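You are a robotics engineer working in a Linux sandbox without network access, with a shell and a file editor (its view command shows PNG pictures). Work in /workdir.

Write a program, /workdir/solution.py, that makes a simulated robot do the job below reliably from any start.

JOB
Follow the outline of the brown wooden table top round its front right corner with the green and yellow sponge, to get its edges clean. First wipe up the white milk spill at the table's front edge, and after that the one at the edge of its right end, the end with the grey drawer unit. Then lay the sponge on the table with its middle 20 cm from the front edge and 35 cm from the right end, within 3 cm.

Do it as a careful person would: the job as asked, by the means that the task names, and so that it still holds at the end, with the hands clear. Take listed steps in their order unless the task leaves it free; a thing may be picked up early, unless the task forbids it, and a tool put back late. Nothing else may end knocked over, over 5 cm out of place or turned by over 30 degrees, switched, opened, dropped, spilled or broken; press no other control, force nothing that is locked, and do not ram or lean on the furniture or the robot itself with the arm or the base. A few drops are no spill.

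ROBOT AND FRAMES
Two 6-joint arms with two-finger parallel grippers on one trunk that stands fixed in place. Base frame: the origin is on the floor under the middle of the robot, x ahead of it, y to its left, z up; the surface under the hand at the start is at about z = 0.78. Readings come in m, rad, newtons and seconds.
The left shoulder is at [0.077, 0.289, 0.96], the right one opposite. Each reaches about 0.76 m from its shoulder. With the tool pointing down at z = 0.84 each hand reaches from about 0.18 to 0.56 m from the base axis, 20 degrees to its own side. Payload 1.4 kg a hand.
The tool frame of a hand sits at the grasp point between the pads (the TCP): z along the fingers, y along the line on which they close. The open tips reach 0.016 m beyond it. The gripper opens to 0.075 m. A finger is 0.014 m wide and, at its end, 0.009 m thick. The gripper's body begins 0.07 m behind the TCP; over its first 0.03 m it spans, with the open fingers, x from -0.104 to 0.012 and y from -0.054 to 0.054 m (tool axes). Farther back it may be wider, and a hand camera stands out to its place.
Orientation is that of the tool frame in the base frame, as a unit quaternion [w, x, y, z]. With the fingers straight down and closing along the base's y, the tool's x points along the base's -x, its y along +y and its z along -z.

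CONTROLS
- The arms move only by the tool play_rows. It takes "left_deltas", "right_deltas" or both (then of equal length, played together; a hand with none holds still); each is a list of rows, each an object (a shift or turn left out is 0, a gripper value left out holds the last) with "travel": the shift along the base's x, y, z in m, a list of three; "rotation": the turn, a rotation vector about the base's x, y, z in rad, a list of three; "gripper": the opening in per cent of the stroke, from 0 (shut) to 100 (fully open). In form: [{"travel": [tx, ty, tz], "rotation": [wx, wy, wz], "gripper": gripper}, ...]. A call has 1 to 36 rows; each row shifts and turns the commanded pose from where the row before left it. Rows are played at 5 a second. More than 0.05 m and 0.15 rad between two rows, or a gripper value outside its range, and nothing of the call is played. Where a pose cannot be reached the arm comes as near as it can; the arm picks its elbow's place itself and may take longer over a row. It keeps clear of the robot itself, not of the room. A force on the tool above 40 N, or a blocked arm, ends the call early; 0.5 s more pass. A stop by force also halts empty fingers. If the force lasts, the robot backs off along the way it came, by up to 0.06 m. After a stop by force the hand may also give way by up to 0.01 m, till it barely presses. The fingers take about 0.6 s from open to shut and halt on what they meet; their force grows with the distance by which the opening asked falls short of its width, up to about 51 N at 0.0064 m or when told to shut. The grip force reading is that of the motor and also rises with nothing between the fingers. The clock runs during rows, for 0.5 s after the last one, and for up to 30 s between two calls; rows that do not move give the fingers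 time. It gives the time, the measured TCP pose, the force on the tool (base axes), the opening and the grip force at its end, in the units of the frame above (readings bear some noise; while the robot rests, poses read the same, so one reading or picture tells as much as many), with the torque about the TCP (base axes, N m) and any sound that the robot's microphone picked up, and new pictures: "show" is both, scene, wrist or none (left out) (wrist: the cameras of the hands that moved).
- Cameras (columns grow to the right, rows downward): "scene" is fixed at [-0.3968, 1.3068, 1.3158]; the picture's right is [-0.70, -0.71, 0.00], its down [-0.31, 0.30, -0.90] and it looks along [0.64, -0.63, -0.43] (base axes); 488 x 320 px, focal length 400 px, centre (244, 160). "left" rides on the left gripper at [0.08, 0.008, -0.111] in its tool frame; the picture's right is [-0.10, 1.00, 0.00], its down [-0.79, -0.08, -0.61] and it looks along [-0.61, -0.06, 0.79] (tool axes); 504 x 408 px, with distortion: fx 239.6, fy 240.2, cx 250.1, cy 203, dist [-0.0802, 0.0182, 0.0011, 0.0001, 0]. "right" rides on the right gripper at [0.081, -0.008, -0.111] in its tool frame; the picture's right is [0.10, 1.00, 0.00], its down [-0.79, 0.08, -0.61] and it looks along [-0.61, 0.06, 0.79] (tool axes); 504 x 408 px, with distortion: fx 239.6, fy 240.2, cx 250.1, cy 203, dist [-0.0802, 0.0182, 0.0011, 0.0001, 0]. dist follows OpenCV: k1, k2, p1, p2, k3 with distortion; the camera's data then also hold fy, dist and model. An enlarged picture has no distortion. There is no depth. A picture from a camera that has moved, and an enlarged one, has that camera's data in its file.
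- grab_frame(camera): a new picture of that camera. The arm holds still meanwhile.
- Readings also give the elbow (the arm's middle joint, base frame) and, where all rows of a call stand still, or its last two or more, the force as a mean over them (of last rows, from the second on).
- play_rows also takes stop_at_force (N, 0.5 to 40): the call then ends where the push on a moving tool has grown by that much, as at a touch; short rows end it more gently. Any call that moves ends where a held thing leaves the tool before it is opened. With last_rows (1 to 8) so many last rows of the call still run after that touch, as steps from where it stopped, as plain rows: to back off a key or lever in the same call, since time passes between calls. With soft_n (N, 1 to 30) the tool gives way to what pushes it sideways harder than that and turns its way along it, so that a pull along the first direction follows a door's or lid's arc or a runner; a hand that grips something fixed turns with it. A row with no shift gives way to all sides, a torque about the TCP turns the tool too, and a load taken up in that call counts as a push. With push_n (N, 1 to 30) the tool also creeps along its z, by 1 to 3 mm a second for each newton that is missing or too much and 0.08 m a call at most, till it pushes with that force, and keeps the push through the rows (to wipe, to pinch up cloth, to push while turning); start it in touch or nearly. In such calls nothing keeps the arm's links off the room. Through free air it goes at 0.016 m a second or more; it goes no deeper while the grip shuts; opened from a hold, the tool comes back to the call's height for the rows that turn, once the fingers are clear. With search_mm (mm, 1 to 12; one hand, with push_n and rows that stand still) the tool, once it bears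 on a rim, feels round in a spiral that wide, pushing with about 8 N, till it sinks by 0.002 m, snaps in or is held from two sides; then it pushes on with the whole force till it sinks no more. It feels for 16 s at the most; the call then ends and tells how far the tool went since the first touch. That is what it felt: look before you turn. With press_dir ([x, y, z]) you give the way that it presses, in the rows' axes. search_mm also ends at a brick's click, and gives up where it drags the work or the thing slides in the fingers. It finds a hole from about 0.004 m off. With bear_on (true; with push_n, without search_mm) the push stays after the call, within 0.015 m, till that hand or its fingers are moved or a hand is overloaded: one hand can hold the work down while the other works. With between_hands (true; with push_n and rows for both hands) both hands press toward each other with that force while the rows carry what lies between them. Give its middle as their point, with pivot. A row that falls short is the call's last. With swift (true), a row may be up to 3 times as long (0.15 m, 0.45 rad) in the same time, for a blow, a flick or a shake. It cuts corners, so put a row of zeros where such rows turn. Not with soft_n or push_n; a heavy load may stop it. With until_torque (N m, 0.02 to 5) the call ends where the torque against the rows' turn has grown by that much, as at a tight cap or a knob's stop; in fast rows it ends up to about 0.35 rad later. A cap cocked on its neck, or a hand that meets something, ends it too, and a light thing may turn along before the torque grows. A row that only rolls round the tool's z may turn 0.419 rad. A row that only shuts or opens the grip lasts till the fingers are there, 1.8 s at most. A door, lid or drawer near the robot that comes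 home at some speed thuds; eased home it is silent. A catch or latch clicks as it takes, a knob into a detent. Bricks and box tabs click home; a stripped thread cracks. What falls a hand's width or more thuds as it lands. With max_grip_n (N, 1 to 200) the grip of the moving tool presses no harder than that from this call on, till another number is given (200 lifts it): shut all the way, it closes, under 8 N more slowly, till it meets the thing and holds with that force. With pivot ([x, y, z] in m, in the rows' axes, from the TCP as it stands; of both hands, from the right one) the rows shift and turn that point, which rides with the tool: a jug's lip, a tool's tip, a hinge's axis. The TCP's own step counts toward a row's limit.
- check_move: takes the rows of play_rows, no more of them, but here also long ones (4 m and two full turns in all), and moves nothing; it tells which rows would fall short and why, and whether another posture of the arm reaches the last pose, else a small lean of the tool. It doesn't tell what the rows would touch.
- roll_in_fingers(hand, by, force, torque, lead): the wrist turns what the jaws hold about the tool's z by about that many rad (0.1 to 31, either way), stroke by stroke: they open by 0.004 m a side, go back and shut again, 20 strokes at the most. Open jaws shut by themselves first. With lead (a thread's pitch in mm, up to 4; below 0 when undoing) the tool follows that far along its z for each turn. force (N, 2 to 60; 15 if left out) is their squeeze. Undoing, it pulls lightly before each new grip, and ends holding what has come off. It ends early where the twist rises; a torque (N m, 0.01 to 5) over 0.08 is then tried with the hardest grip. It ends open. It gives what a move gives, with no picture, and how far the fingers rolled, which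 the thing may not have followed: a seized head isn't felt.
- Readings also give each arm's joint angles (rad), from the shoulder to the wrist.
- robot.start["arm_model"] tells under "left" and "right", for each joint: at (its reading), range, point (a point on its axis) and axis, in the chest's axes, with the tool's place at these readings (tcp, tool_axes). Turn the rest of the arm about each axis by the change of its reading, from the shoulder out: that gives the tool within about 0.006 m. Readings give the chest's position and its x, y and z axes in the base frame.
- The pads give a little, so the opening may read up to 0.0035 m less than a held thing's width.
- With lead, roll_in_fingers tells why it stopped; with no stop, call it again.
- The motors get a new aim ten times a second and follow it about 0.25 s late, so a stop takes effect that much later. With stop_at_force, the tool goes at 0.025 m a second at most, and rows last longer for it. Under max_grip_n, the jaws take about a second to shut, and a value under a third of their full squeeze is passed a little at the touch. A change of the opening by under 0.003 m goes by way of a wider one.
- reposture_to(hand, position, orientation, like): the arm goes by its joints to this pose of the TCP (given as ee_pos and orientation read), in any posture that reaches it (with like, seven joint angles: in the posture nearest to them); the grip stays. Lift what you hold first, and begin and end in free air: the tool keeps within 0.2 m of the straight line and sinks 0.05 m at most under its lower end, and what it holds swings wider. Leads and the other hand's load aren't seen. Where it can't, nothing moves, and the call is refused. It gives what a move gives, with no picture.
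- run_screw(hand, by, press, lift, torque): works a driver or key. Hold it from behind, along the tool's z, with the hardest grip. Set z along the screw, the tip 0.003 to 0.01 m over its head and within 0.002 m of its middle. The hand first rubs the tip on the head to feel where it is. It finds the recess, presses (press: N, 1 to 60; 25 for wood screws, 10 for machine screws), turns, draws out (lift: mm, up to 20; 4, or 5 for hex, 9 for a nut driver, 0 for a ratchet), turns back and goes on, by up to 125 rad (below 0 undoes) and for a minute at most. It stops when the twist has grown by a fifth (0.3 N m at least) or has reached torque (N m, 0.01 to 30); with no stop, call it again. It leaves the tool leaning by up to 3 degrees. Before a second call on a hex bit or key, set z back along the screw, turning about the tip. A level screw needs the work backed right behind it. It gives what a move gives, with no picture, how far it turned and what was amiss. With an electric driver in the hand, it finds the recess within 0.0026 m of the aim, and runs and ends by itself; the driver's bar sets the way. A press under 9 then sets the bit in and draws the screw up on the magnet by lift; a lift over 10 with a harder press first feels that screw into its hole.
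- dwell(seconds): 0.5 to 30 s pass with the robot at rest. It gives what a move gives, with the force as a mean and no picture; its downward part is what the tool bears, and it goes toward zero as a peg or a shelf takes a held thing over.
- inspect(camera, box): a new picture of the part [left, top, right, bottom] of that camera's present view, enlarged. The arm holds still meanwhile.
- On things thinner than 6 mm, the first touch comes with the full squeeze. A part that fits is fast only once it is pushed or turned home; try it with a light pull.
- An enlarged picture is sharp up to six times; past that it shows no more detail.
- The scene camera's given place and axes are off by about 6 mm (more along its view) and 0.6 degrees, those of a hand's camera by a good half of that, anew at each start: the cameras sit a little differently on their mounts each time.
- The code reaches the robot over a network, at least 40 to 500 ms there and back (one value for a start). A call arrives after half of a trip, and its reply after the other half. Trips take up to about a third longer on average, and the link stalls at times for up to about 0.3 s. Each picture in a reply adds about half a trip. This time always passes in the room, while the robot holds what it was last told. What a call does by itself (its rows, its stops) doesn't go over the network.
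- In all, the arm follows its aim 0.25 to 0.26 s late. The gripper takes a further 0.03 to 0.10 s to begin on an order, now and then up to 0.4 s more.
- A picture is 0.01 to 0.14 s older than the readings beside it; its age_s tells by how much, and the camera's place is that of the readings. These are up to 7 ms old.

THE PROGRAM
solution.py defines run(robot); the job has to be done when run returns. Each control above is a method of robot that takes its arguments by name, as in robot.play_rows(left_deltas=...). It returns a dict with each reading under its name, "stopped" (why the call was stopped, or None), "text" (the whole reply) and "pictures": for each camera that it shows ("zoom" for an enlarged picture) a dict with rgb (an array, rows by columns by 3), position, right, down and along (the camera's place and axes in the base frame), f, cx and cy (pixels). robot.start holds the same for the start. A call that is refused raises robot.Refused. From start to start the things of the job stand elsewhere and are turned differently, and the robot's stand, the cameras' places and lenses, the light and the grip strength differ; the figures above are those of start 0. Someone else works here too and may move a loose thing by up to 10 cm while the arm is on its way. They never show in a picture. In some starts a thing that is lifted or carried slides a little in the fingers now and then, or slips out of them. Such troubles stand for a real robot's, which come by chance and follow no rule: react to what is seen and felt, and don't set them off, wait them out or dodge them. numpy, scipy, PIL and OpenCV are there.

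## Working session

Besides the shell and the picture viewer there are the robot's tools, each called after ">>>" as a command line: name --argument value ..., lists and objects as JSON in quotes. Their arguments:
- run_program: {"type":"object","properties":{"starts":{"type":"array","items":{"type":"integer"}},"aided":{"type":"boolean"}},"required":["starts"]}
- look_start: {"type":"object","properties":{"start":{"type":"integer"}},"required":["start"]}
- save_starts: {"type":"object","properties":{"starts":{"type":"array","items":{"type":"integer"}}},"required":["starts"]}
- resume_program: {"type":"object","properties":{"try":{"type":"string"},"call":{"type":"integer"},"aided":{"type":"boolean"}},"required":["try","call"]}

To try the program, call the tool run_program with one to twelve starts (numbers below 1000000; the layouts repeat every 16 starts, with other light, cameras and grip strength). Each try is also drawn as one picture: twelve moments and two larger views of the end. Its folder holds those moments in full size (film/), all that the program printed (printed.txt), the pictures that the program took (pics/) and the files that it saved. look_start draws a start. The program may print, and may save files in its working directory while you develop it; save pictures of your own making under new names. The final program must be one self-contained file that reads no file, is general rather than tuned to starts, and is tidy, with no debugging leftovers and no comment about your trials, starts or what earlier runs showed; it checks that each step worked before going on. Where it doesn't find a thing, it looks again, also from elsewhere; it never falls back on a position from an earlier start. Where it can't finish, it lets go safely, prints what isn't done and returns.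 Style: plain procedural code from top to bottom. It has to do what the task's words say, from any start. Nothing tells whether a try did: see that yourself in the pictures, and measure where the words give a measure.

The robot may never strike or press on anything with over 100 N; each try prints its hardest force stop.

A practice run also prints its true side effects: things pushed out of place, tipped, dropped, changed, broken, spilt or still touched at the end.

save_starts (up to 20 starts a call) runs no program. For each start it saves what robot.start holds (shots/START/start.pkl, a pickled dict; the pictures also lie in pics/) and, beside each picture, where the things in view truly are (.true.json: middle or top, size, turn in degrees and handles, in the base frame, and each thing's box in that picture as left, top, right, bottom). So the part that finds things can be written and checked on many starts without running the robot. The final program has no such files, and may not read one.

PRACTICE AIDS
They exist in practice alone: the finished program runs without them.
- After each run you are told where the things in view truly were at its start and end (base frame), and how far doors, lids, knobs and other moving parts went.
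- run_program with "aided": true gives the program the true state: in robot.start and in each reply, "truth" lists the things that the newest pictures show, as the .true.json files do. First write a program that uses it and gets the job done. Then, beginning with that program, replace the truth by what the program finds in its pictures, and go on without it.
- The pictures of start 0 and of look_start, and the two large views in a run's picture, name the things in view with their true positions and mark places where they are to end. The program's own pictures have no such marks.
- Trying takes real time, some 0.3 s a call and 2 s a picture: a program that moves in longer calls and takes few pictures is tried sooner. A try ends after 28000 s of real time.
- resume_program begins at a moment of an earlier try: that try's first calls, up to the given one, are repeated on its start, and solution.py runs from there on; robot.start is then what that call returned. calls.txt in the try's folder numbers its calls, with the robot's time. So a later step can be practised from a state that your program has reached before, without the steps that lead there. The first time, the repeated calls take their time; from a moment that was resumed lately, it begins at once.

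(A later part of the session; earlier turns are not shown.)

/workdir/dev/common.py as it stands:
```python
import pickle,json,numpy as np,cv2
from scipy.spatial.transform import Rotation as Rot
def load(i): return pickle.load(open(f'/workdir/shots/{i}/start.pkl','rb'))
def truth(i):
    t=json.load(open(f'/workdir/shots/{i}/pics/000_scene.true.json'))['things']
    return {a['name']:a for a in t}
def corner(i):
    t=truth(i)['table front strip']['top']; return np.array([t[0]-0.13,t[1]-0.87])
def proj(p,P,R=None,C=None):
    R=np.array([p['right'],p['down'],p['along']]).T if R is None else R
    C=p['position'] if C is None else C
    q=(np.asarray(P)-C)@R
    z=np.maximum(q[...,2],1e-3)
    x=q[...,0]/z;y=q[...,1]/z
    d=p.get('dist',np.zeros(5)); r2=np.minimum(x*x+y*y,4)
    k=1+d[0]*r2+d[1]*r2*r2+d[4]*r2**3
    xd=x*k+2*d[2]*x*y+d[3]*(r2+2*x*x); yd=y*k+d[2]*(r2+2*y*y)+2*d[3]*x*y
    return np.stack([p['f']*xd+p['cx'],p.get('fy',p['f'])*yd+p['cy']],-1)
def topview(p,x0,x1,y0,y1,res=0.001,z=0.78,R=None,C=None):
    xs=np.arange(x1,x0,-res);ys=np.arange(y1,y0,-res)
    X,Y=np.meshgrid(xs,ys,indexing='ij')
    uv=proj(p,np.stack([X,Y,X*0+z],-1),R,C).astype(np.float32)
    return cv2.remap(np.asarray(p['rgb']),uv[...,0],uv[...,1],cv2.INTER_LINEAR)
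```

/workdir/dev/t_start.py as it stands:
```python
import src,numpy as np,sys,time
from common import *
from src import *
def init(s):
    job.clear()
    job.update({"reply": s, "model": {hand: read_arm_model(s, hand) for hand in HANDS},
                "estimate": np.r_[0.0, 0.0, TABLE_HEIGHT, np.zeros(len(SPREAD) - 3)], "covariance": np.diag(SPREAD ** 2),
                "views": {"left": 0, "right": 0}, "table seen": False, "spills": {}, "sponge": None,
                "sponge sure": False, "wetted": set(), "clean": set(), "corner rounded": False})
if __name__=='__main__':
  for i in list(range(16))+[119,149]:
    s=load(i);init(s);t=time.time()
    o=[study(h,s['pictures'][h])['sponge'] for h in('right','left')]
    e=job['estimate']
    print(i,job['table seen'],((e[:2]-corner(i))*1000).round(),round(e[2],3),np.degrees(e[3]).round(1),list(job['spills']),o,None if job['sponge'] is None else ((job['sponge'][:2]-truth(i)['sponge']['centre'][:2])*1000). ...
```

```bash
cd /workdir && cat -n dev/src.py | sed -n 420,1000p; cat dev/t_plan.py; cat dev/mk.sh
```

```text
   420	            first = np.argmax(np.searchsorted(ordered, ordered + 0.005) - np.arange(len(ordered)))
   421	            best = max(best, candidates[np.abs(offsets - ordered[first] - 0.0025) < 0.003], key=len)
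   422	        if len(best) >= 40 and np.ptp(points[best], axis=0).max() > 0.07:
   423	            edges[name] = rays[best[np.argsort(points[best, 1 - across])]]
   424	    return edges
   425	
   426	
   427	def start_table(edges, camera):
   428	    """Take a first guess at the table's corner from two edges that meet there."""
   429	    if len(edges) < 2:
   430	        return
   431	    front, end = (hits(camera, edges[name], job["estimate"][2] - 0.012) for name in ("front", "end"))
   432	    yaw = -np.arctan(np.polyfit(front[:, 1], front[:, 0], 1)[0])
   433	    front, end = front @ flat_turn(yaw), end @ flat_turn(yaw)
   434	    corner = np.array([np.median(front[:, 0]), np.median(end[:, 1])])
   435	    if -0.03 < front[:, 1].min() - corner[1] < 0.10 and -0.03 < end[:, 0].min() - corner[0] < 0.10:
   436	        job["estimate"][[0, 1, 3]] = np.r_[flat_turn(yaw) @ corner, yaw]
   437	        job["table seen"] = True
   438	
   439	
   440	def find_spills(view, camera):
   441	    """Outline rays of the white patches that lie in full view on the wood beside an edge."""
   442	    spills = {}
   443	    for patch in blobs(view["white"], 60):
   444	        around = grown(patch, 5) & ~grown(patch, 3)
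   445	        if (grown(patch, 2) & view["blind"]).any() or view["wood"][around].mean() < 0.9:
   446	            continue
   447	        rays = rays_of(view, outline(patch))
   448	        points = hits(camera, rays, job["estimate"][2])
   449	        area, place = cv2.contourArea(points.astype(np.float32)), to_table(points.mean(axis=0))
   450	        name = "front" if place[0] < place[1] else "end"
   451	        if name in job["wetted"] or not (0.0005 < area < 0.012 and 0 < place.min() < 0.16):
   452	            continue
   453	        if name in job["spills"] and np.linalg.norm(points.mean(axis=0) - job["estimate"][SPILL[name]]) > 0.07:
   454	            continue
   455	        if blur_on_table(view, camera, points).max() < 0.008:
   456	            spills[name] = rays
   457	    return spills
   458	
   459	
   460	def sponge_misfit(camera, rays, table_height, sponge):
   461	    """How far rays pass outside the sponge's green layer."""
   462	    top = table_height + SPONGE_HEIGHT
   463	    return np.minimum(*(outside_sponge(hits(camera, rays, height), sponge) for height in (top, top - 0.004)))
   464	
   465	
   466	def find_sponge(view, camera):
   467	    """Fit the sponge's outline to a green patch: its (x, y, yaw), the rays, and whether it is sure."""
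   468	    found, table_height = [], job["estimate"][2]
   469	    for patch in blobs(view["green"], 120):
   470	        pixels = outline(patch)
   471	        rays = rays_of(view, pixels - 0.5 * inward(patch, pixels))
   472	        points = hits(camera, rays, table_height + SPONGE_HEIGHT)
   473	        share = cv2.contourArea(points.astype(np.float32)) / (4 * SPONGE_HALF.prod())
   474	        middle = points.mean(axis=0)
   475	        place, free = to_table(middle), ~view["blind"][pixels[:, 1], pixels[:, 0]]
   476	        if not (0.1 < share < 2 and -0.03 < place[0] < 0.45 and -0.03 < place[1] < 0.9 and free.sum() > 20):
   477	            continue
   478	        rays = spread_out(rays[free], 32)
   479	        fit = min((least_squares(lambda sponge: sponge_misfit(camera, rays, table_height, sponge), np.r_[middle, yaw],
   480	                                 loss="soft_l1", f_scale=0.002, x_scale=[1, 1, 20])
   481	                   for yaw in np.arange(4) * np.pi / 4), key=lambda result: result.cost)
   482	        sure = share > 0.7 and free.mean() > 0.65 and np.percentile(np.abs(fit.fun), 80) < 0.004
   483	        found.append((sure, share, fit.x, rays))
   484	    if not found:
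   485	        return None, None, False
   486	    sure, _, sponge, rays = max(found, key=lambda entry: entry[:2])
   487	    return sponge, rays, sure
   488	
   489	
   490	def refine(view, edges, spills, tips, sponge, sponge_rays):
   491	    """Fold one view into the estimate. Return the camera and the sponge's place as refined by it."""
   492	    prior, size = job["estimate"], len(job["estimate"])
   493	    weights = np.linalg.cholesky(np.linalg.inv(job["covariance"])).T
   494	    guess = camera_of(view, prior)
   495	    edges = {name: spread_out(rays, 10) for name, rays in edges.items()}
   496	    blur = {name: blur_on_table(view, guess, hits(guess, rays, prior[2])) for name, rays in edges.items()}
   497	    spill_blur = {name: 0.4 * blur_on_table(view, guess, prior[SPILL[name]]) for name in spills}
   498	    sponge_blur = blur_on_table(view, guess, sponge[:2])
   499	
   500	    def misfit(values):
   501	        estimate, joint_play, sponge_now = values[:size], values[size:size + 6], values[size + 6:]
   502	        camera, seen = camera_of(view, estimate, joint_play), [[0.0]]
   503	        for name, rays in edges.items():
   504	            gaps = [to_table(hits(camera, rays, estimate[2] + drop), estimate)[:, ACROSS[name]] - inset
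   505	                    for inset, drop in EDGE_PROFILE]
   506	            seen.append(np.max(gaps, axis=0) / blur[name])
   507	        for name, rays in spills.items():
   508	            middle = polygon_middle(hits(camera, rays, estimate[2] + 0.001))
   509	            seen.append((middle - estimate[SPILL[name]]) / spill_blur[name])
   510	        place, mount = camera_on_tool(view, estimate[ARM[view["hand"]]])
   511	        for tip, ray in tips:
   512	            local = (tip - place) @ mount
   513	            seen.append((local[:2] / local[2] - ray[:2]) * view["lens"][0, 0] / 1.5)
   514	        if sponge_rays is not None:
   515	            seen.append(sponge_misfit(camera, sponge_rays, estimate[2], sponge_now) / sponge_blur)
   516	        seen = np.concatenate(seen)
   517	        return np.r_[weights @ (estimate - prior), joint_play / JOINT_PLAY, (sponge_now - sponge) / [0.1, 0.1, 1.0],
   518	                     seen * np.sqrt(2 / (1 + np.sqrt(1 + seen ** 2)))]
   519	
   520	    fit = least_squares(misfit, np.r_[prior, np.zeros(6), sponge], method="lm", x_scale="jac", max_nfev=1500)
   521	    job["estimate"] = fit.x[:size]
   522	    job["covariance"] = np.linalg.inv(fit.jac.T @ fit.jac)[:size, :size]
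   523	    job["views"][view["hand"]] += bool(edges)
   524	    return camera_of(view, job["estimate"], fit.x[size:size + 6]), fit.x[size + 6:]
   525	
   526	
   527	def study(hand, picture):
   528	    """Learn what a hand picture shows of the table, the spills, the sponge and the arm."""
   529	    view = make_view(hand, picture)
   530	    view["camera"] = camera_of(view, job["estimate"])
   531	    edges = find_edges(view, view["camera"])
   532	    if not job["table seen"]:
   533	        start_table(edges, view["camera"])
   534	    if not job["table seen"]:
   535	        return view
   536	    spills = find_spills(view, view["camera"])
   537	    for name in spills.keys() - job["spills"].keys():
   538	        job["estimate"][SPILL[name]] = polygon_middle(hits(view["camera"], spills[name], job["estimate"][2]))
   539	    sponge, rays, sure = (None, None, False) if any(map(holds_sponge, HANDS)) else find_sponge(view, view["camera"])
   540	    tips = [] if holds_sponge(hand) else find_fingertips(view)
   541	    view["camera"], refined = refine(view, edges, spills, tips, sponge if sure else np.zeros(3), rays if sure else None)
   542	    for name, rim in spills.items():
   543	        rim = hits(view["camera"], rim, job["estimate"][2])
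   544	        job["spills"][name] = rim - polygon_middle(rim)
   545	    if sure:
   546	        job["sponge"], job["sponge sure"] = refined, True
   547	    elif sponge is not None and not job["sponge sure"]:
   548	        job["sponge"] = sponge
   549	    return view
   550	
   551	
   552	def look(hand):
   553	    job["reply"] = job["robot"].dwell(seconds=0.5)
   554	    return study(hand, job["robot"].grab_frame(camera=hand)["pictures"][hand])
   555	
   556	
   557	def look_from(hand, pose):
   558	    rise(hand, 0.08)
   559	    move(hand, [pose])
   560	    return look(hand)
   561	
   562	
   563	def sees_sponge(hand):
   564	    job["sponge sure"] = False
   565	    look(hand)
   566	    return job["sponge sure"]
   567	
   568	
   569	def spill_rim(name):
   570	    return to_table(job["estimate"][SPILL[name]] + job["spills"][name])
   571	
   572	
   573	# ---------------------------------------------------------------- finding things
   574	
   575	def survey():
   576	    """Find the table's corner and both spills, and calibrate both arms on them."""
   577	    for hand in ("right", "left"):
   578	        study(hand, job["robot"].start["pictures"][hand])
   579	    for hand in HANDS:
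   580	        set_fingers(hand, 100)
   581	    go_to_rest("left")
   582	    for x, y, yaw in ((0.36, -0.15, 0.0), (0.28, -0.25, 0.0), (0.42, -0.25, 0.3), (0.30, -0.40, 0.3), (0.30, 0.0, 0.0)):
   583	        if not job["table seen"]:
   584	            look_from("right", np.array([x, y, 1.0, yaw, 0.25, 0.0]))
   585	    if not job["table seen"]:
   586	        raise RuntimeError("the table's front right corner was not found")
   587	
   588	    stands = [((0.00, 0.22), 0.22, 0.0, 0.30), ((0.03, 0.10), 0.16, 0.2, 0.25), ((0.04, 0.22), 0.12, 0.3, 0.45),
   589	              ((0.02, 0.34), 0.20, 0.2, 0.30), ((0.08, 0.15), 0.20, -0.3, 0.25), ((-0.02, 0.05), 0.20, 0.0, 0.30)]
   590	    for count, stand in enumerate(stands):
   591	        if count < 3 or len(job["spills"]) < 2:
   592	            look_from("right", table_pose(*stand))
   593	    go_to_rest("right")
   594	    for stand in (((0.03, 0.34), 0.14, -0.4, 0.40), ((0.00, 0.42), 0.22, -0.2, 0.30)):
   595	        look_from("left", table_pose(*stand))
   596	    if len(job["spills"]) < 2:
   597	        raise RuntimeError("the two spills were not both found")
   598	
   599	
   600	def nearest_hand(point):
   601	    return min(HANDS, key=lambda hand: np.linalg.norm(point[:2] - job["model"][hand]["points"][0][:2]))
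   602	
   603	
   604	def search_sponge():
   605	    """Look where the sponge was last glimpsed, and from one place after another, until it is seen whole."""
   606	    stands = [("left", (0.03, 0.45), 0.0), ("left", (0.12, 0.45), 0.0), ("left", (0.05, 0.62), 0.0),
   607	              ("right", (0.03, 0.15), 0.0), ("right", (0.08, 0.25), 0.4), ("left", (0.15, 0.60), 0.3)]
   608	    for hand, place, yaw in stands:
   609	        for height, back in ((0.16, 0.09), (0.20, 0.04)):
   610	            if not job["sponge sure"] and job["sponge"] is not None:
   611	                glimpse, job["sponge"] = job["sponge"], None
   612	                nearest = nearest_hand(glimpse)
   613	                go_to_rest(OTHER[nearest])
   614	                above = np.r_[glimpse[:2], job["estimate"][2], outward(nearest, glimpse), 0.4, 0.0]
   615	                look_from(nearest, raised(above, height, back))
   616	        if not job["sponge sure"]:
   617	            go_to_rest(OTHER[hand])
   618	            look_from(hand, table_pose(place, 0.22, yaw, 0.35))
   619	    if not job["sponge sure"]:
   620	        raise RuntimeError("the sponge was not found")
   621	
   622	
   623	# ---------------------------------------------------------------- handling the sponge
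   624	
   625	def plan_grasp(hand, tilts):
   626	    """The pose that takes the sponge by its long sides, at the first of these tilts in reach, or None."""
   627	    x, y, angle = job["sponge"]
   628	    bearing, present = outward(hand, job["sponge"]), pose_now(hand)[3]
   629	    yaws = [bearing + wrap(angle + flip - bearing) for flip in (0, np.pi)]
   630	    yaws.sort(key=lambda yaw: abs(yaw - bearing) + 0.3 * abs(yaw - present))
   631	    for tilt in tilts:
   632	        for yaw in yaws:
   633	            pose = np.array([x, y, job["estimate"][2] + GRASP_HEIGHT, yaw, tilt, 0.0])
   634	            if spare_reach(hand, pose, raised(pose, 0.075)) > SLACK:
   635	                return pose
   636	    return None
   637	
   638	
   639	def sponge_at_fingertips(view):
   640	    """Whether the picture shows the sponge on the line between the fingertips."""
   641	    line = np.linspace([0, -view["gap"], FINGERTIP[2]], [0, view["gap"], FINGERTIP[2]], 20)
   642	    columns, rows = pixels_of(view, camera_on_tool(view, job["estimate"][ARM[view["hand"]]]), line).astype(int).T
   643	    return (view["green"] | view["foam"])[rows, columns].mean() > 0.2
   644	
   645	
   646	def steer(hand, pose, stages):
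   647	    """Take the hand through heights over a pose at the sponge, centring it by a picture at each.
   648	
   649	    A fingertip that rubs on the sponge tips it over or catches in it. Each step starts from where the
   650	    hand has got to, and all lead the same way, so that the joints' friction keeps its direction.
   651	    Give the pose as steered, or None if the hand is not over the sponge.
   652	    """
   653	    for height, tolerance in stages:
   654	        expected = job["sponge"]
   655	        if not (move(hand, [raised(pose, height)], step=max(0.008, height / 2.5)) and sees_sponge(hand)):
   656	            return None
   657	        x, y, angle = job["sponge"] - expected
   658	        pose = pose + [x, y, 0, wrap(angle, np.pi), 0, 0]
   659	        miss = pose_now(hand) - pose
   660	        along, aside = np.abs(miss[:2] @ flat_turn(pose[3]))
   661	        if aside > tolerance or along > tolerance + 0.01 or abs(wrap(miss[3])) > 0.05 + 10 * tolerance:
   662	            return None
   663	        job["aim"][hand] = reading(hand)
   664	    return pose
   665	
   666	
   667	def let_go(hand):
   668	    """Set the sponge down if it is still held, open and lift the hand, and see that the sponge stays behind."""
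   669	    pose, held = pose_of(hand, *job["aim"][hand]), holds_sponge(hand)
   670	    pose[2] = job["estimate"][2] + GRASP_HEIGHT
   671	    for _ in range(4):
   672	        job["sponge"] = pose[[0, 1, 3]]
   673	        if held:
   674	            move(hand, [pose], step=0.008)
   675	            settle(hand, 0.006)
   676	            set_fingers(hand, 65)  # this also frees foam that has caught on a fingertip
   677	        set_fingers(hand, 100)
   678	        if held:
   679	            steer(hand, pose, ASCENT)
   680	        rise(hand, 0.085)
   681	        job["sponge sure"] = False
   682	        held = sponge_at_fingertips(look(hand)) and not job["sponge sure"]
   683	        if not held:
   684	            return
   685	
   686	
   687	def pick_up(hand, pose):
   688	    """Take the sponge at this pose; tell whether it is in the hand."""
   689	    if steer(hand, pose, DESCENT) is not None:
   690	        set_fingers(hand, 0)
   691	        job["tilt"], job["sponge sure"] = pose[4], False
   692	    if not holds_sponge(hand):
   693	        let_go(hand)
   694	    return holds_sponge(hand)
   695	
   696	
   697	def draw_nearer(hand):
   698	    """Set the fingertips on a sponge that is too far to grasp, just beyond its middle, and draw it nearer."""
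   699	    top = np.r_[job["sponge"][:2], job["estimate"][2] + SPONGE_HEIGHT, outward(hand, job["sponge"]), max(TILTS), 0]
   700	    pose = raised(top, 0.005, back=-0.005)
   701	    if spare_reach(hand, pose, raised(pose, 0.075)) < 0:
   702	        raise RuntimeError("the sponge lies out of reach")
   703	    pose = steer(hand, pose, DESCENT[:3])
   704	    if pose is not None:
   705	        set_fingers(hand, 25)
   706	        if move(hand, [pose], step=0.008):
   707	            settle(hand)
   708	            move(hand, [raised(pose, 0.0, back=0.06)], step=0.008)
   709	        rise(hand, 0.07)
   710	    let_go(hand)
   711	
   712	
   713	def holding_pose(place, yaw, tilt):
   714	    """The pose at which a sponge held at this tilt lies with its middle on this place."""
   715	    return table_pose(place, GRASP_HEIGHT, yaw, tilt)
   716	
   717	
   718	def carry(hand, pose):
   719	    """Carry the sponge low over the table and lower it to pose; tell whether it is still held."""
   720	    rise(hand, CARRY_HEIGHT)
   721	    if not (holds_sponge(hand) and move(hand, [raised(pose, CARRY_HEIGHT - GRASP_HEIGHT)], step=0.02)):
   722	        return False
   723	    settle(hand, 0.004)
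   724	    return holds_sponge(hand) and move(hand, [pose], step=0.008) and holds_sponge(hand)
   725	
   726	
   727	def set_aside(giver, taker, tilt):
   728	    """Lay the sponge on a dry place in good reach of both hands, near the goal but off it."""
   729	    wet = [spill_rim(name) for name in SPILL if name not in job["clean"]]
   730	    options = []
   731	    for place in ((front, end) for front in (0.085, 0.12, 0.17) for end in np.arange(0.20, 0.50, 0.025)):
   732	        for yaw in (-0.4, 0.0, 0.4):
   733	            dry = all(outside_sponge(rim, np.r_[place, yaw]).min() > 0.03 for rim in wet)
   734	            distance = np.linalg.norm(GOAL - place)
   735	            if dry and distance > 0.07:
   736	                pose, taken = holding_pose(place, yaw, job["tilt"]), holding_pose(place, yaw, tilt)
   737	                gives = spare_reach(giver, pose, raised(pose, 0.05))
   738	                takes = spare_reach(taker, taken, raised(taken, 0.05))
   739	                options.append((gives > SLACK, min(gives, takes, 3 * SLACK), -distance, -abs(yaw), pose))
   740	    if holds_sponge(giver):
   741	        carry(giver, max(options, key=lambda option: option[:-1])[-1])
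   742	    let_go(giver)
   743	
   744	
   745	def plan_fetch(hand, tilt):
   746	    """The hand that should go to the sponge, and its grasp, or None if no hand can grasp it there."""
   747	    for picker, tilts in ((hand, [tilt]), (hand, TILTS), (OTHER[hand], TILTS)):
   748	        pose = plan_grasp(picker, tilts)
   749	        if pose is not None:
   750	            return picker, pose
   751	    return nearest_hand(job["sponge"]), None
   752	
   753	
   754	def fetch(hand, tilt):
   755	    """Get the sponge into this hand at this tilt, moving it nearer first if need be."""
   756	    for _ in range(14):
   757	        search_sponge()
   758	        picker, pose = plan_fetch(hand, tilt)
   759	        go_to_rest(OTHER[picker])
   760	        rise(picker, 0.08)
   761	        if pose is None:
   762	            draw_nearer(picker)
   763	        elif pick_up(picker, pose):
   764	            if picker == hand and job["tilt"] == tilt:
   765	                return
   766	            set_aside(picker, hand, tilt)
   767	    raise RuntimeError("the sponge could not be picked up")
   768	
   769	
   770	# ---------------------------------------------------------------- wiping
   771	
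   772	def lanes_over(name, overshoot):
   773	    """The sponge's lanes over a spill, along its edge, as pairs of places: corner side and far side."""
   774	    rim, across = spill_rim(name), ACROSS[name]
   775	    low, high, half = rim.min(axis=0), rim.max(axis=0), SPONGE_HALF - 0.002
   776	    outer = max(low[across] + half[across] - 0.02, half[across] + 0.01)
   777	    inner = max(high[across] - half[across] + 0.02, outer)
   778	    near = max(low[1 - across] - half[1 - across] - 0.02, half[1 - across] + 0.01)
   779	    far = high[1 - across] - half[1 - across] + overshoot
   780	    return [[np.roll([lane, along], across) for along in (near, far)]
   781	            for lane in np.linspace(outer, inner, int(np.ceil((inner - outer) / 0.027)) + 1)]
   782	
   783	
   784	def plan_wiping():
   785	    """The tilt at which the right hand reaches all lanes, and for each spill the yaw and the lanes."""
   786	    for overshoot in (0.05, 0.035, 0.02):
   787	        for yaw in np.radians([0, 15, 30, 40]):
   788	            for tilt in TILTS[TILTS < 0.5]:
   789	                plan = {"front": (yaw, lanes_over("front", overshoot)), "end": (0.0, lanes_over("end", 0.045))}
   790	                poses = [raised(holding_pose(place, turned, tilt), -0.02, back) for back in (0.0, 0.025)
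   791	                         for turned, lanes in plan.values() for lane in lanes for place in lane]
   792	                if spare_reach("right", *poses) > 2 * SLACK:
   793	                    return tilt, plan
   794	    raise RuntimeError("the spills lie out of reach")
   795	
   796	
   797	def slide(places, yaw, **options):
   798	    """Slide the sponge through the places; tell whether it met nothing and is still in the hand."""
   799	    move("right", [holding_pose(place, yaw, job["tilt"]) for place in places], step=0.012, **options)
   800	    return not job["reply"]["stopped"] and holds_sponge("right")
   801	
   802	
   803	def press_along(place, yaw):
   804	    return slide([place], yaw, push_n=PRESS_N, press_dir=[0, 0, -1])
   805	
   806	
   807	def scrub(name, yaw, lanes):
   808	    """Wipe to and fro. The press is set on the strokes away from the shoulder, where the wrist is firm."""
   809	    job["wetted"].add(name)
   810	    for near, far in lanes * 4:
   811	        if not (slide([near], yaw) and press_along(far, yaw)):
   812	            return False
   813	        drift = reading("right")[0] - job["aim"]["right"][0]
   814	        if not slide([near], yaw):
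   815	            return False
   816	        # Pressing bends the arm aside; the lags of a stroke and its return cancel, and that bend is left.
   817	        aim, axes = job["aim"]["right"]
   818	        drift = (drift + reading("right")[0] - aim) / 2
   819	        job["aim"]["right"] = aim + np.clip(drift, -0.015, 0.015) * [0.7, 0.7, 0], axes
   820	    return True
   821	
   822	
   823	def follow_outline(yaw, lane):
   824	    """Wipe along the front edge from the far side of its spill, round the corner and into the right end."""
   825	    (near, far), radius = lane, 0.02
   826	    front, end = SPONGE_HALF + [0.005, 0.010]
   827	    bend = [(front + radius * (1 - np.cos(angle)), end + radius * (1 - np.sin(angle)))
   828	            for angle in np.linspace(0, np.pi / 2, 4)]
   829	    return press_along(far, yaw) and slide([(front, near[1])], yaw) and slide(bend, 0.0)
   830	
   831	
   832	def milk_left(hand, name):
   833	    """Look at a spill's place; give the area that is still milky, or None if it is hidden."""
   834	    rim = spill_rim(name)
   835	    low, high = np.maximum(rim.min(axis=0) - 0.035, 0.018), rim.max(axis=0) + 0.035
   836	    cell = 0.0015
   837	    grid = np.stack(np.meshgrid(np.arange(low[0], high[0], cell), np.arange(low[1], high[1], cell)), axis=-1)
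   838	    points = np.c_[to_base(grid.reshape(-1, 2)), np.full(grid[..., 0].size, job["estimate"][2])]
   839	    beside = rim.mean(axis=0) + [0, 0.12 if hand == "left" else 0.03]
   840	    for offset in ((0.0, 0.0), (0.02, 0.04), (-0.03, -0.02)):
   841	        view = look_from(hand, table_pose(beside + offset, 0.14, 0.0, 0.25))
   842	        pixels = pixels_of(view, view["camera"], points).reshape(grid.shape).astype(np.float32)
   843	        hidden = view["blind"] | grown(view["green"] | view["foam"], 4)
   844	        seen = cv2.remap(hidden.astype(np.uint8), pixels, None, cv2.INTER_NEAREST, borderValue=1) == 0
   845	        if seen.mean() > 0.9:
   846	            paleness = cv2.remap(cv2.GaussianBlur(view["paleness"], (0, 0), 1.0), pixels, None, cv2.INTER_LINEAR)
   847	            milky = cleaned(seen & (paleness > min(np.median(paleness[seen]), 0.33) + 0.13))
   848	            return milky.sum() * cell ** 2
   849	    return None
   850	
   851	
   852	def inspect_spill(hand, name):
   853	    area = milk_left(hand, name)
   854	    print(f"milk left at the {name}: " + ("not seen" if area is None else f"{area * 1e4:.1f} square cm"))
   855	    job["checks"][name] += 1
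   856	    if area is not None and area < 0.3e-4:
   857	        job["clean"].add(name)
   858	
   859	
   860	def needs_wiping(name):
   861	    return name not in job["clean"] and job["checks"][name] < 3
   862	
   863	
   864	def wipe_edges(plan):
   865	    """Wipe what is still to be wiped, in one contact; tell whether the sponge stayed in the hand."""
   866	    yaw, lanes = plan["end" if job["corner rounded"] else "front"]
   867	    if not carry("right", holding_pose(lanes[0][0], yaw, job["tilt"])):
   868	        return False
   869	    while needs_wiping("front"):
   870	        if not (scrub("front", yaw, lanes) and slide([lanes[0][0] - [0, 0.05]], yaw)):
   871	            return False
   872	        inspect_spill("left", "front")
   873	        go_to_rest("left")
   874	    job["corner rounded"] = job["corner rounded"] or follow_outline(yaw, lanes[0])
   875	    return job["corner rounded"] and scrub("end", *plan["end"])
   876	
   877	
   878	# ---------------------------------------------------------------- the job
   879	
   880	def goal_pose(hand, tilt):
   881	    return holding_pose(GOAL, outward(hand, to_base(GOAL)) - job["estimate"][3], tilt)
   882	
   883	
   884	def plan_laying():
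   885	    """The first hand and tilt with which the goal is in easy reach; else the most reach there is."""
   886	    options = []
   887	    for tilt in TILTS:
   888	        for hand in HANDS:
   889	            pose = goal_pose(hand, tilt)
   890	            options.append((min(spare_reach(hand, pose, raised(pose, 0.05)), 2 * SLACK), hand, tilt))
   891	    return max(options, key=lambda option: option[0])[1:]
   892	
   893	
   894	def wipe_spills():
   895	    tilt, plan = plan_wiping()
   896	    for _ in range(8):
   897	        fetch("right", tilt)
   898	        if wipe_edges(plan):
   899	            set_aside("right", *plan_laying())
   900	            inspect_spill("right", "end")
   901	        else:
   902	            let_go("right")
   903	        if not needs_wiping("end"):
   904	            return
   905	
   906	
   907	def lay_sponge():
   908	    hand, tilt = plan_laying()
   909	    for _ in range(6):
   910	        fetch(hand, tilt)
   911	        carry(hand, goal_pose(hand, job["tilt"]))
   912	        let_go(hand)
   913	        search_sponge()
   914	        miss = np.linalg.norm(to_table(job["sponge"][:2]) - GOAL)
   915	        print(f"the sponge lies {miss * 100:.1f} cm from its place")
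   916	        if miss < 0.014:
   917	            job["laid"] = True
   918	            return
   919	
   920	
   921	def withdraw():
   922	    for hand in HANDS:
   923	        if job["reply"][hand + "_gripper_width"] < 0.068:
   924	            let_go(hand)
   925	        go_to_rest(hand)
   926	
   927	
   928	def run(robot):
   929	    job.clear()
   930	    job.update({"robot": robot, "reply": robot.start,
   931	                "model": {hand: read_arm_model(robot.start, hand) for hand in HANDS},
   932	                "estimate": np.r_[0.0, 0.0, TABLE_HEIGHT, np.zeros(len(SPREAD) - 3)],
   933	                "covariance": np.diag(SPREAD ** 2), "views": dict.fromkeys(HANDS, 0),
   934	                "table seen": False, "spills": {}, "sponge": None, "sponge sure": False,
   935	                "wetted": set(), "checks": dict.fromkeys(SPILL, 0), "clean": set(),
   936	                "corner rounded": False, "laid": False})
   937	    job["aim"] = {hand: reading(hand) for hand in HANDS}
   938	    for steps in ((survey, wipe_spills, lay_sponge), (withdraw,)):
   939	        try:
   940	            for step in steps:
   941	                step()
   942	        except (RuntimeError, robot.Refused) as problem:
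   943	            print(f"stopped: {problem}")
   944	
   945	    undone = [f"wiping up the spill at the {name}" for name in SPILL if name not in job["clean"]]
   946	    undone += [] if job["corner rounded"] else ["following the outline round the corner"]
   947	    undone += [] if job["laid"] else ["laying the sponge in its place"]
   948	    print("not done: " + "; ".join(undone) if undone else "done")
import src,numpy as np,sys,time
from common import *
from src import *
from t_start import init
def setup(i):
    s=load(i);init(s)
    job['estimate'][:2]=corner(i)
    a=np.linspace(0,2*np.pi,40,endpoint=False); rim=0.033*np.c_[np.cos(a),np.sin(a)]
    for n,p in (('front',(0.065,0.299)),('end',(0.152,0.072))):
        job['estimate'][SPILL[n]]=corner(i)+p; job['spills'][n]=rim
    t=truth(i)['sponge']
    return t
if __name__=='__main__':
  for i in range(16):
    t=setup(i)
    tilt,plan=plan_wiping(); lh,lt=plan_laying()
    print(i,corner(i).round(3),'sponge',(np.array(t['centre'][:2])-corner(i)).round(3),{k:v for k,v in t.items() if k in('turn_deg','yaw','turn')},'wipe tilt',np.degrees(tilt).round(),np.degrees(plan['front'][0]),'lay',lh,np.degrees(lt).round())
  print(t)
cat /workdir/dev/src.py /workdir/dev/wrap.py > /workdir/solution.py
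```

```bash
cd /workdir && ls; ls runs | tail -30; cd dev; ls; cat wrap.py; cat sumr.py; cat tr.py; python t_plan.py
```

```text
dev
pics
runs
shots
solution.py
start0
019_start1
019_start12
019_start2
019_start6
019_start8
019_start9
020_start1
020_start13
020_start14
020_start2
020_start6
020_start8
021_start208
021_start210
021_start211
021_start212
021_start213
021_start214
021_start215
021_start216
021_start218
021_start219
021_start221
021_start222
022_start0
022_start1
022_start10
022_start11
022_start2
022_start3
a.png
b.png
base.py
common.py
exp.py
fit0.py
fit1.py
hook.py
hs.py
kin.py
lat.pkl
lat.py
m_left0.png
m_left1.png
m_right0.png
m_right1.png
m_scene0.png
m_scene1.png
mk.sh
mont.py
pics.py
rp.py
seg.py
slip.py
src.py
src_v0.py
src_v1.py
src_v2.py
sumr.py
t_hop.py
t_plan.py
t_start.py
tips.py
top.png
tr.py
views.pkl
wrap.py


# ======== development wrapper
import pickle as _pk, types as _ty, traceback as _tb, time as _time
_LOG=[]; _run=run
def _truth(r):
    return {a['name']:a for a in (r.get('truth') or [])}
def _say(*a):
    open('trace.txt','a').write(' '.join(str(x) for x in a)+'\n')
class _Proxy:
    def __init__(s,r): s._r=r; s.start=r.start; s.Refused=r.Refused; s.n=0
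    def __getattr__(s,name):
        def f(**kw):
            r=getattr(s._r,name)(**kw); s.n+=1
            who='>'.join(fr.name for fr in _tb.extract_stack()[:-1] if fr.name in globals() and fr.name not in('run','play','<module>'))
            _LOG.append((who,name,kw,r))
            if name=='play_rows':
                h='left' if 'left_deltas' in kw else 'right'
                extra=[l[:150] for l in r['text'].split('\n') if not l.startswith(('left_','right_','chest','time_s','left joints','right joints'))]
                _say(s.n,r['time_s'],who,h[0],len(kw[h+'_deltas']),'err',((np.array(r[h+'_ee_pos'])-job['aim'][h][0])*1000).round().astype(int).tolist(),'p',r[h+'_ee_pos'],'F',r[h+'_contact_force'],'w',r[h+'_gripper_width'],r[h+'_grip_force'],extra or '')
            return r
        return f
_study=study
def study(hand,picture):
    t0=_time.process_time(); v=_study(hand,picture); e=job['estimate']
    t=_truth(_LOG[-1][3] if _LOG else job['robot'].start).get('sponge')
    s=job['sponge']
    _say('   VIEW',job['robot'].n,hand,'%.1fs'%(_time.process_time()-t0),'table',e[:4].round(4).tolist(),'sp',job['sponge sure'],None if s is None else (s.round(4).tolist(),to_table(s[:2]).round(4).tolist()),'true',t and t['centre'],t and t['top_z'])
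    return v
def run(robot):
    try: _run(_Proxy(robot))
    finally:
        e=job['estimate']; _say('END table',e[:4].round(4).tolist(),{k:to_table(e[v]).round(4).tolist() for k,v in SPILL.items()})
        for h in HANDS: _say('END',h,np.degrees(e[ARM[h]][:6]).round(1).tolist(),(e[ARM[h]][6:12]*1000).round(1).tolist())
        _pk.dump((robot.start,_LOG),open('log.pkl','wb'))
import sys,pickle,glob,re,numpy as np
for d in sorted(glob.glob(f'/workdir/runs/{sys.argv[1]}_*'),key=lambda x:int(x.split('start')[-1])):
    s,L=pickle.load(open(d+'/log.pkl','rb'))
    picks=[];odd=[];w={}
    for k,(who,name,kw,r) in enumerate(L,1):
        if name!='play_rows':continue
        h='left' if 'left_deltas' in kw else 'right'
        if kw[h+'_deltas'][0].get('gripper')==0: picks.append(f"{h[0]}{k}:{r[h+'_gripper_width']*1000:.0f}")
        ex=[l for l in r['text'].split('\n') if not l.startswith(('left_','right_','chest','time_s','left joints','right joints'))]
        if ex or r['stopped']: odd.append(f"   {k} {who[-45:]} {r['stopped']} {re.sub('hand out of reach, approached as far as the arm can','OOR',' '.join(ex))[:130]}")
    print(d.split('/')[-1],len(L),'picks',*picks,'| views',sum(n=='grab_frame' for _,n,_,_ in L))
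    print(*odd[:8],sep='\n') if odd else None
import sys,re
a=int(sys.argv[2]) if len(sys.argv)>2 else 0; b=int(sys.argv[3]) if len(sys.argv)>3 else 9999
for l in open(f'/workdir/runs/{sys.argv[1]}/trace.txt'):
    m=re.match(r'\s*(VIEW )?(\d+)',l)
    if m and not a<=int(m.group(2))<=b: continue
    l=re.sub(r'right hand out of reach, approached as far as the arm can:|left hand out of reach, approached as far as the arm can:','OOR',l)
    l=l.replace(', ',',').replace('>move','').rstrip()
    print(l[:230])
0 [ 0.277 -0.32 ] sponge [0.063 0.566] {} wipe tilt 10.0 0.0 lay left 28.0
1 [ 0.327 -0.27 ] sponge [0.112 0.484] {} wipe tilt 28.0 0.0 lay left 28.0
2 [ 0.377 -0.27 ] sponge [0.146 0.527] {} wipe tilt 28.0 0.0 lay left 28.0
3 [ 0.377 -0.22 ] sponge [0.076 0.448] {} wipe tilt 28.0 40.0 lay left 28.0
4 [ 0.327 -0.27 ] sponge [0.197 0.493] {} wipe tilt 28.0 0.0 lay left 28.0
5 [ 0.327 -0.27 ] sponge [0.236 0.353] {} wipe tilt 28.0 0.0 lay left 28.0
6 [ 0.377 -0.27 ] sponge [0.183 0.385] {} wipe tilt 28.0 0.0 lay left 28.0
7 [ 0.277 -0.27 ] sponge [0.119 0.495] {} wipe tilt 10.0 0.0 lay left 28.0
8 [ 0.377 -0.22 ] sponge [0.151 0.532] {} wipe tilt 28.0 40.0 lay left 28.0
9 [ 0.327 -0.27 ] sponge [0.186 0.552] {} wipe tilt 28.0 0.0 lay left 28.0
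10 [ 0.377 -0.32 ] sponge [0.221 0.472] {} wipe tilt 28.0 0.0 lay left 35.0
11 [ 0.277 -0.27 ] sponge [0.158 0.451] {} wipe tilt 10.0 0.0 lay left 28.0
12 [ 0.277 -0.27 ] sponge [0.162 0.445] {} wipe tilt 10.0 0.0 lay left 28.0
13 [ 0.327 -0.22 ] sponge [0.065 0.47 ] {} wipe tilt 28.0 0.0 lay left 28.0
14 [ 0.377 -0.32 ] sponge [0.058 0.557] {} wipe tilt 28.0 0.0 lay left 35.0
15 [ 0.327 -0.22 ] sponge [0.195 0.52 ] {} wipe tilt 28.0 0.0 lay left 28.0
{'name': 'sponge', 'centre': [0.522, 0.3, 0.796], 'corners': [[0.573, 0.317, 0.783], [0.487, 0.341, 0.797], [0.471, 0.283, 0.783], [0.558, 0.26, 0.783]], 'top_z': 0.812, 'box': [122, 121, 153, 136]}
```

```bash
cd /workdir && grep -h -i "body" runs/*/trace.txt | cut -c1-330 | head -40
```

```text
64 109.1 wipe_edges>scrub>stroke>move r 27 err [19, 50, -2] p [0.353, -0.0571, 0.8072] F [3.4, 4.8, 3.5] w 0.0296 13.7 ["right hand out of reach, approached as far as the arm can: row 3 (row 3: the arm would meet the robot's body; short by 0.004 m and 0.0 rad)"]
67 112.5 release_here>let_go>move r 8 err [40, -10, -90] p [0.344, -0.059, 0.811] F [3.1, 5.3, 2.7] w 0.0745 0.1 ["right hand out of reach, approached as far as the arm can: row 1 (row 1: the arm would meet the robot's body; short by 0.008 m and 0.0 rad)"]
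70 115.2 fetch>search_sponge>look_from>rise>move r 4 err [0, 0, -58] p [0.3439, -0.0593, 0.8109] F [2.3, 5.0, 2.3] w 0.0745 0.1 ["right hand out of reach, approached as far as the arm can: row 1 (row 1: the arm would meet the robot's body; short by 0.015 m and 0.0 rad)"]
71 116.1 fetch>search_sponge>look_from>move r 12 err [74, 63, -136] p [0.3439, -0.0593, 0.8109] F [2.8, 5.6, 2.4] w 0.0745 0.1 ["right hand out of reach, approached as far as the arm can: row 1 (row 1: the arm would meet the robot's body; short by 0.015 m and 0.052 rad)"]
74 118.9 fetch>search_sponge>look_from>rise>move r 4 err [0, 0, -58] p [0.3438, -0.0595, 0.8109] F [2.8, 4.8, 3.1] w 0.0745 0.0 ["right hand out of reach, approached as far as the arm can: row 1 (row 1: the arm would meet the robot's body; short by 0.013 m and 0.0 rad)"]
75 119.9 fetch>search_sponge>look_from>move r 12 err [69, 58, -136] p [0.3438, -0.0595, 0.8108] F [1.8, 4.7, 3.0] w 0.0745 0.0 ["right hand out of reach, approached as far as the arm can: row 1 (row 1: the arm would meet the robot's body; short by 0.014 m and 0.052 rad)"]
103 167.4 wipe_edges>scrub>stroke>move r 27 err [25, 53, -3] p [0.3556, -0.0546, 0.8072] F [3.7, 3.9, 6.1] w 0.0318 11.4 ["right hand out of reach, approached as far as the arm can: row 3 (row 3: the arm would meet the robot's body; short by 0.011 m and 0.0 rad)"]
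106 170.6 release_here>let_go>move r 8 err [42, -4, -90] p [0.3507, -0.0439, 0.8126] F [0.9, 6.4, 6.6] w 0.0745 0.0 ["right hand out of reach, approached as far as the arm can: row 1 (row 1: the arm would meet the robot's body; short by 0.015 m and 0.017 rad)"]
109 173.2 fetch>search_sponge>look_from>rise>move r 4 err [1, 1, -56] p [0.3507, -0.044, 0.8127] F [2.0, 7.4, 4.8] w 0.0746 0.1 ["right hand out of reach, approached as far as the arm can: row 1 (row 1: the arm would meet the robot's body; short by 0.012 m and 0.0 rad)"]
110 174.2 fetch>search_sponge>look_from>move r 13 err [70, 69, -135] p [0.3507, -0.044, 0.8127] F [1.2, 7.9, 5.8] w 0.0746 0.2 ["right hand out of reach, approached as far as the arm can: row 1 (row 1: the arm would meet the robot's body; short by 0.012 m and 0.052 rad)"]
113 176.8 fetch>search_sponge>look_from>rise>move r 4 err [-2, -10, -57] p [0.3482, -0.0543, 0.8115] F [3.2, 7.8, 2.4] w 0.0745 0.1 ["right hand out of reach, approached as far as the arm can: row 1 (row 1: the arm would meet the robot's body; short by 0.009 m and 0.0 rad)"]
114 177.8 fetch>search_sponge>look_from>move r 12 err [68, 58, -137] p [0.3481, -0.055, 0.8114] F [2.8, 6.2, 3.6] w 0.0745 0.1 ["right hand out of reach, approached as far as the arm can: row 1 (row 1: the arm would meet the robot's body; short by 0.014 m and 0.052 rad)"]
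117 180.4 fetch>search_sponge>look_from>rise>move r 4 err [1, 1, -57] p [0.3481, -0.0551, 0.8114] F [2.6, 5.9, 4.0] w 0.0745 0.2 ["right hand out of reach, approached as far as the arm can: row 1 (row 1: the arm would meet the robot's body; short by 0.015 m and 0.0 rad)"]
118 181.5 fetch>search_sponge>look_from>move r 10 err [53, -192, -219] p [0.3481, -0.0551, 0.8114] F [2.7, 6.1, 3.4] w 0.0745 0.0 ["right hand out of reach, approached as far as the arm can: row 1 (row 1: the arm would meet the robot's body; short by 0.029 m and 0.035 rad)"]
121 184.1 fetch>search_sponge>look_from>rise>move r 4 err [-1, -3, -58] p [0.3468, -0.0591, 0.8107] F [1.1, 5.6, 3.8] w 0.0746 0.1 ["right hand out of reach, approached as far as the arm can: row 1 (row 1: the arm would meet the robot's body; short by 0.013 m and 0.0 rad)"]
122 185.0 fetch>search_sponge>look_from>move r 12 err [66, 55, -137] p [0.3467, -0.0591, 0.8107] F [3.2, 5.9, 4.1] w 0.0746 0.1 ["right hand out of reach, approached as far as the arm can: row 1 (row 1: the arm would meet the robot's body; short by 0.014 m and 0.052 rad)"]
152 234.1 wipe_edges>scrub>stroke>move r 27 err [22, 51, -2] p [0.3528, -0.0559, 0.8075] F [2.6, 4.3, 5.7] w 0.0301 11.9 ["right hand out of reach, approached as far as the arm can: row 3 (row 3: the arm would meet the robot's body; short by 0.007 m and 0.0 rad)"]
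155 237.2 release_here>let_go>move r 8 err [42, -4, -90] p [0.3509, -0.0433, 0.8134] F [1.2, 7.7, 5.7] w 0.0739 0.1 ["right hand out of reach, approached as far as the arm can: row 1 (row 1: the arm would meet the robot's body; short by 0.013 m and 0.017 rad)"]
158 239.8 fetch>search_sponge>look_from>rise>move r 4 err [1, 1, -56] p [0.3509, -0.0434, 0.8134] F [0.6, 7.4, 5.8] w 0.0739 0.1 ["right hand out of reach, approached as far as the arm can: row 1 (row 1: the arm would meet the robot's body; short by 0.015 m and 0.0 rad)"]
159 240.8 fetch>search_sponge>look_from>move r 13 err [69, 67, -135] p [0.3509, -0.0434, 0.8134] F [1.3, 6.9, 6.0] w 0.0739 0.0 ["right hand out of reach, approached as far as the arm can: row 1 (row 1: the arm would meet the robot's body; short by 0.012 m and 0.052 rad)"]
188 288.6 wipe_edges>scrub>stroke>move r 26 err [19, 49, -3] p [0.3492, -0.0575, 0.8076] F [2.9, 5.3, 5.7] w 0.0305 11.2 ["right hand out of reach, approached as far as the arm can: row 2 (row 2: the arm would meet the robot's body; short by 0.005 m and 0.0 rad)"]
191 291.7 release_here>let_go>move r 8 err [42, -4, -90] p [0.3447, -0.0501, 0.8128] F [-0.1, 6.1, 5.3] w 0.0743 0.0 ["right hand out of reach, approached as far as the arm can: row 1 (row 1: the arm would meet the robot's body; short by 0.013 m and 0.0 rad)"]
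194 294.3 fetch>search_sponge>look_from>rise>move r 4 err [0, -5, -57] p [0.3439, -0.0564, 0.8121] F [1.5, 6.4, 2.9] w 0.0745 0.1 ["right hand out of reach, approached as far as the arm can: row 1 (row 1: the arm would meet the robot's body; short by 0.011 m and 0.0 rad)"]
195 295.3 fetch>search_sponge>look_from>move r 12 err [70, 61, -137] p [0.3439, -0.0565, 0.812] F [1.3, 5.6, 3.7] w 0.0745 0.1 ["right hand out of reach, approached as far as the arm can: row 1 (row 1: the arm would meet the robot's body; short by 0.014 m and 0.052 rad)"]
198 298.1 fetch>search_sponge>look_from>rise>move r 4 err [1, 1, -57] p [0.3439, -0.0567, 0.812] F [2.0, 6.7, 3.7] w 0.0745 0.0 ["right hand out of reach, approached as far as the arm can: row 1 (row 1: the arm would meet the robot's body; short by 0.015 m and 0.0 rad)"]
199 299.0 fetch>search_sponge>look_from>move r 12 err [69, 58, -137] p [0.3439, -0.0567, 0.812] F [0.5, 6.2, 3.6] w 0.0745 0.0 ["right hand out of reach, approached as far as the arm can: row 1 (row 1: the arm would meet the robot's body; short by 0.012 m and 0.052 rad)"]
202 301.7 fetch>search_sponge>look_from>rise>move r 4 err [1, 1, -57] p [0.3439, -0.0569, 0.812] F [1.6, 6.7, 3.1] w 0.0745 0.1 ["right hand out of reach, approached as far as the arm can: row 1 (row 1: the arm would meet the robot's body; short by 0.014 m and 0.0 rad)"]
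203 302.7 fetch>search_sponge>look_from>move r 10 err [50, -194, -218] p [0.3439, -0.057, 0.8119] F [1.5, 6.9, 2.6] w 0.0745 0.0 ["right hand out of reach, approached as far as the arm can: row 1 (row 1: the arm would meet the robot's body; short by 0.031 m and 0.035 rad)"]
206 305.5 fetch>search_sponge>look_from>rise>move r 4 err [-2, -9, -58] p [0.341, -0.0668, 0.8107] F [2.7, 4.2, 2.5] w 0.0747 0.0 ["right hand out of reach, approached as far as the arm can: row 1 (row 1: the arm would meet the robot's body; short by 0.01 m and 0.0 rad)"]
207 306.4 fetch>search_sponge>look_from>move r 12 err [65, 49, -138] p [0.341, -0.0668, 0.8107] F [1.0, 4.6, 2.9] w 0.0747 0.1 ["right hand out of reach, approached as far as the arm can: row 1 (row 1: the arm would meet the robot's body; short by 0.014 m and 0.052 rad)"]
235 352.6 wipe_edges>scrub>stroke>move r 27 err [23, 51, -3] p [0.3529, -0.0553, 0.8074] F [2.9, 4.3, 6.8] w 0.0325 11.8 ["right hand out of reach, approached as far as the arm can: row 3 (row 3: the arm would meet the robot's body; short by 0.008 m and 0.0 rad)"]
238 355.8 release_here>let_go>move r 8 err [42, -4, -91] p [0.3502, -0.0414, 0.8127] F [1.5, 7.4, 6.5] w 0.0742 0.0 ["right hand out of reach, approached as far as the arm can: row 1 (row 1: the arm would meet the robot's body; short by 0.014 m and 0.017 rad)"]
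241 358.4 fetch>search_sponge>look_from>rise>move r 4 err [1, 1, -56] p [0.3502, -0.0414, 0.8127] F [0.9, 6.7, 6.3] w 0.0742 0.1 ["right hand out of reach, approached as far as the arm can: row 1 (row 1: the arm would meet the robot's body; short by 0.014 m and 0.0 rad)"]
242 359.3 fetch>search_sponge>look_from>move r 13 err [70, 69, -137] p [0.3502, -0.0415, 0.8127] F [1.4, 7.5, 5.0] w 0.0742 0.1 ["right hand out of reach, approached as far as the arm can: row 1 (row 1: the arm would meet the robot's body; short by 0.012 m and 0.052 rad)"]
245 361.9 fetch>search_sponge>look_from>rise>move r 4 err [1, 1, -56] p [0.3502, -0.0415, 0.8127] F [0.4, 7.5, 5.7] w 0.0742 0.0 ["right hand out of reach, approached as far as the arm can: row 1 (row 1: the arm would meet the robot's body; short by 0.014 m and 0.0 rad)"]
246 362.9 fetch>search_sponge>look_from>move r 13 err [69, 66, -137] p [0.3502, -0.0415, 0.8127] F [1.5, 7.5, 5.2] w 0.0742 0.0 ["right hand out of reach, approached as far as the arm can: row 1 (row 1: the arm would meet the robot's body; short by 0.013 m and 0.052 rad)"]
249 365.5 fetch>search_sponge>look_from>rise>move r 4 err [1, 1, -56] p [0.3502, -0.0416, 0.8127] F [1.5, 7.0, 5.7] w 0.0742 0.1 ["right hand out of reach, approached as far as the arm can: row 1 (row 1: the arm would meet the robot's body; short by 0.016 m and 0.0 rad)"]
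250 366.5 fetch>search_sponge>look_from>move r 10 err [56, -179, -217] p [0.3502, -0.0416, 0.8127] F [1.0, 7.2, 5.5] w 0.0742 0.1 ["right hand out of reach, approached as far as the arm can: row 1 (row 1: the arm would meet the robot's body; short by 0.028 m and 0.035 rad)"]
253 369.3 fetch>search_sponge>look_from>rise>move r 4 err [-21, -38, -62] p [0.3283, -0.0802, 0.8073] F [3.2, 4.9, 0.2] w 0.0751 0.0 ["right hand out of reach, approached as far as the arm can: row 2 (row 2: the arm would meet the robot's body; short by 0.004 m and 0.0 rad)"]
254 370.2 fetch>search_sponge>look_from>move r 10 err [47, 28, -142] p [0.3272, -0.0821, 0.8072] F [2.8, 4.6, 0.5] w 0.0751 0.0 ["right hand out of reach, approached as far as the arm can: row 1 (row 1: the arm would meet the robot's body; short by 0.015 m and 0.07 rad)"]
```

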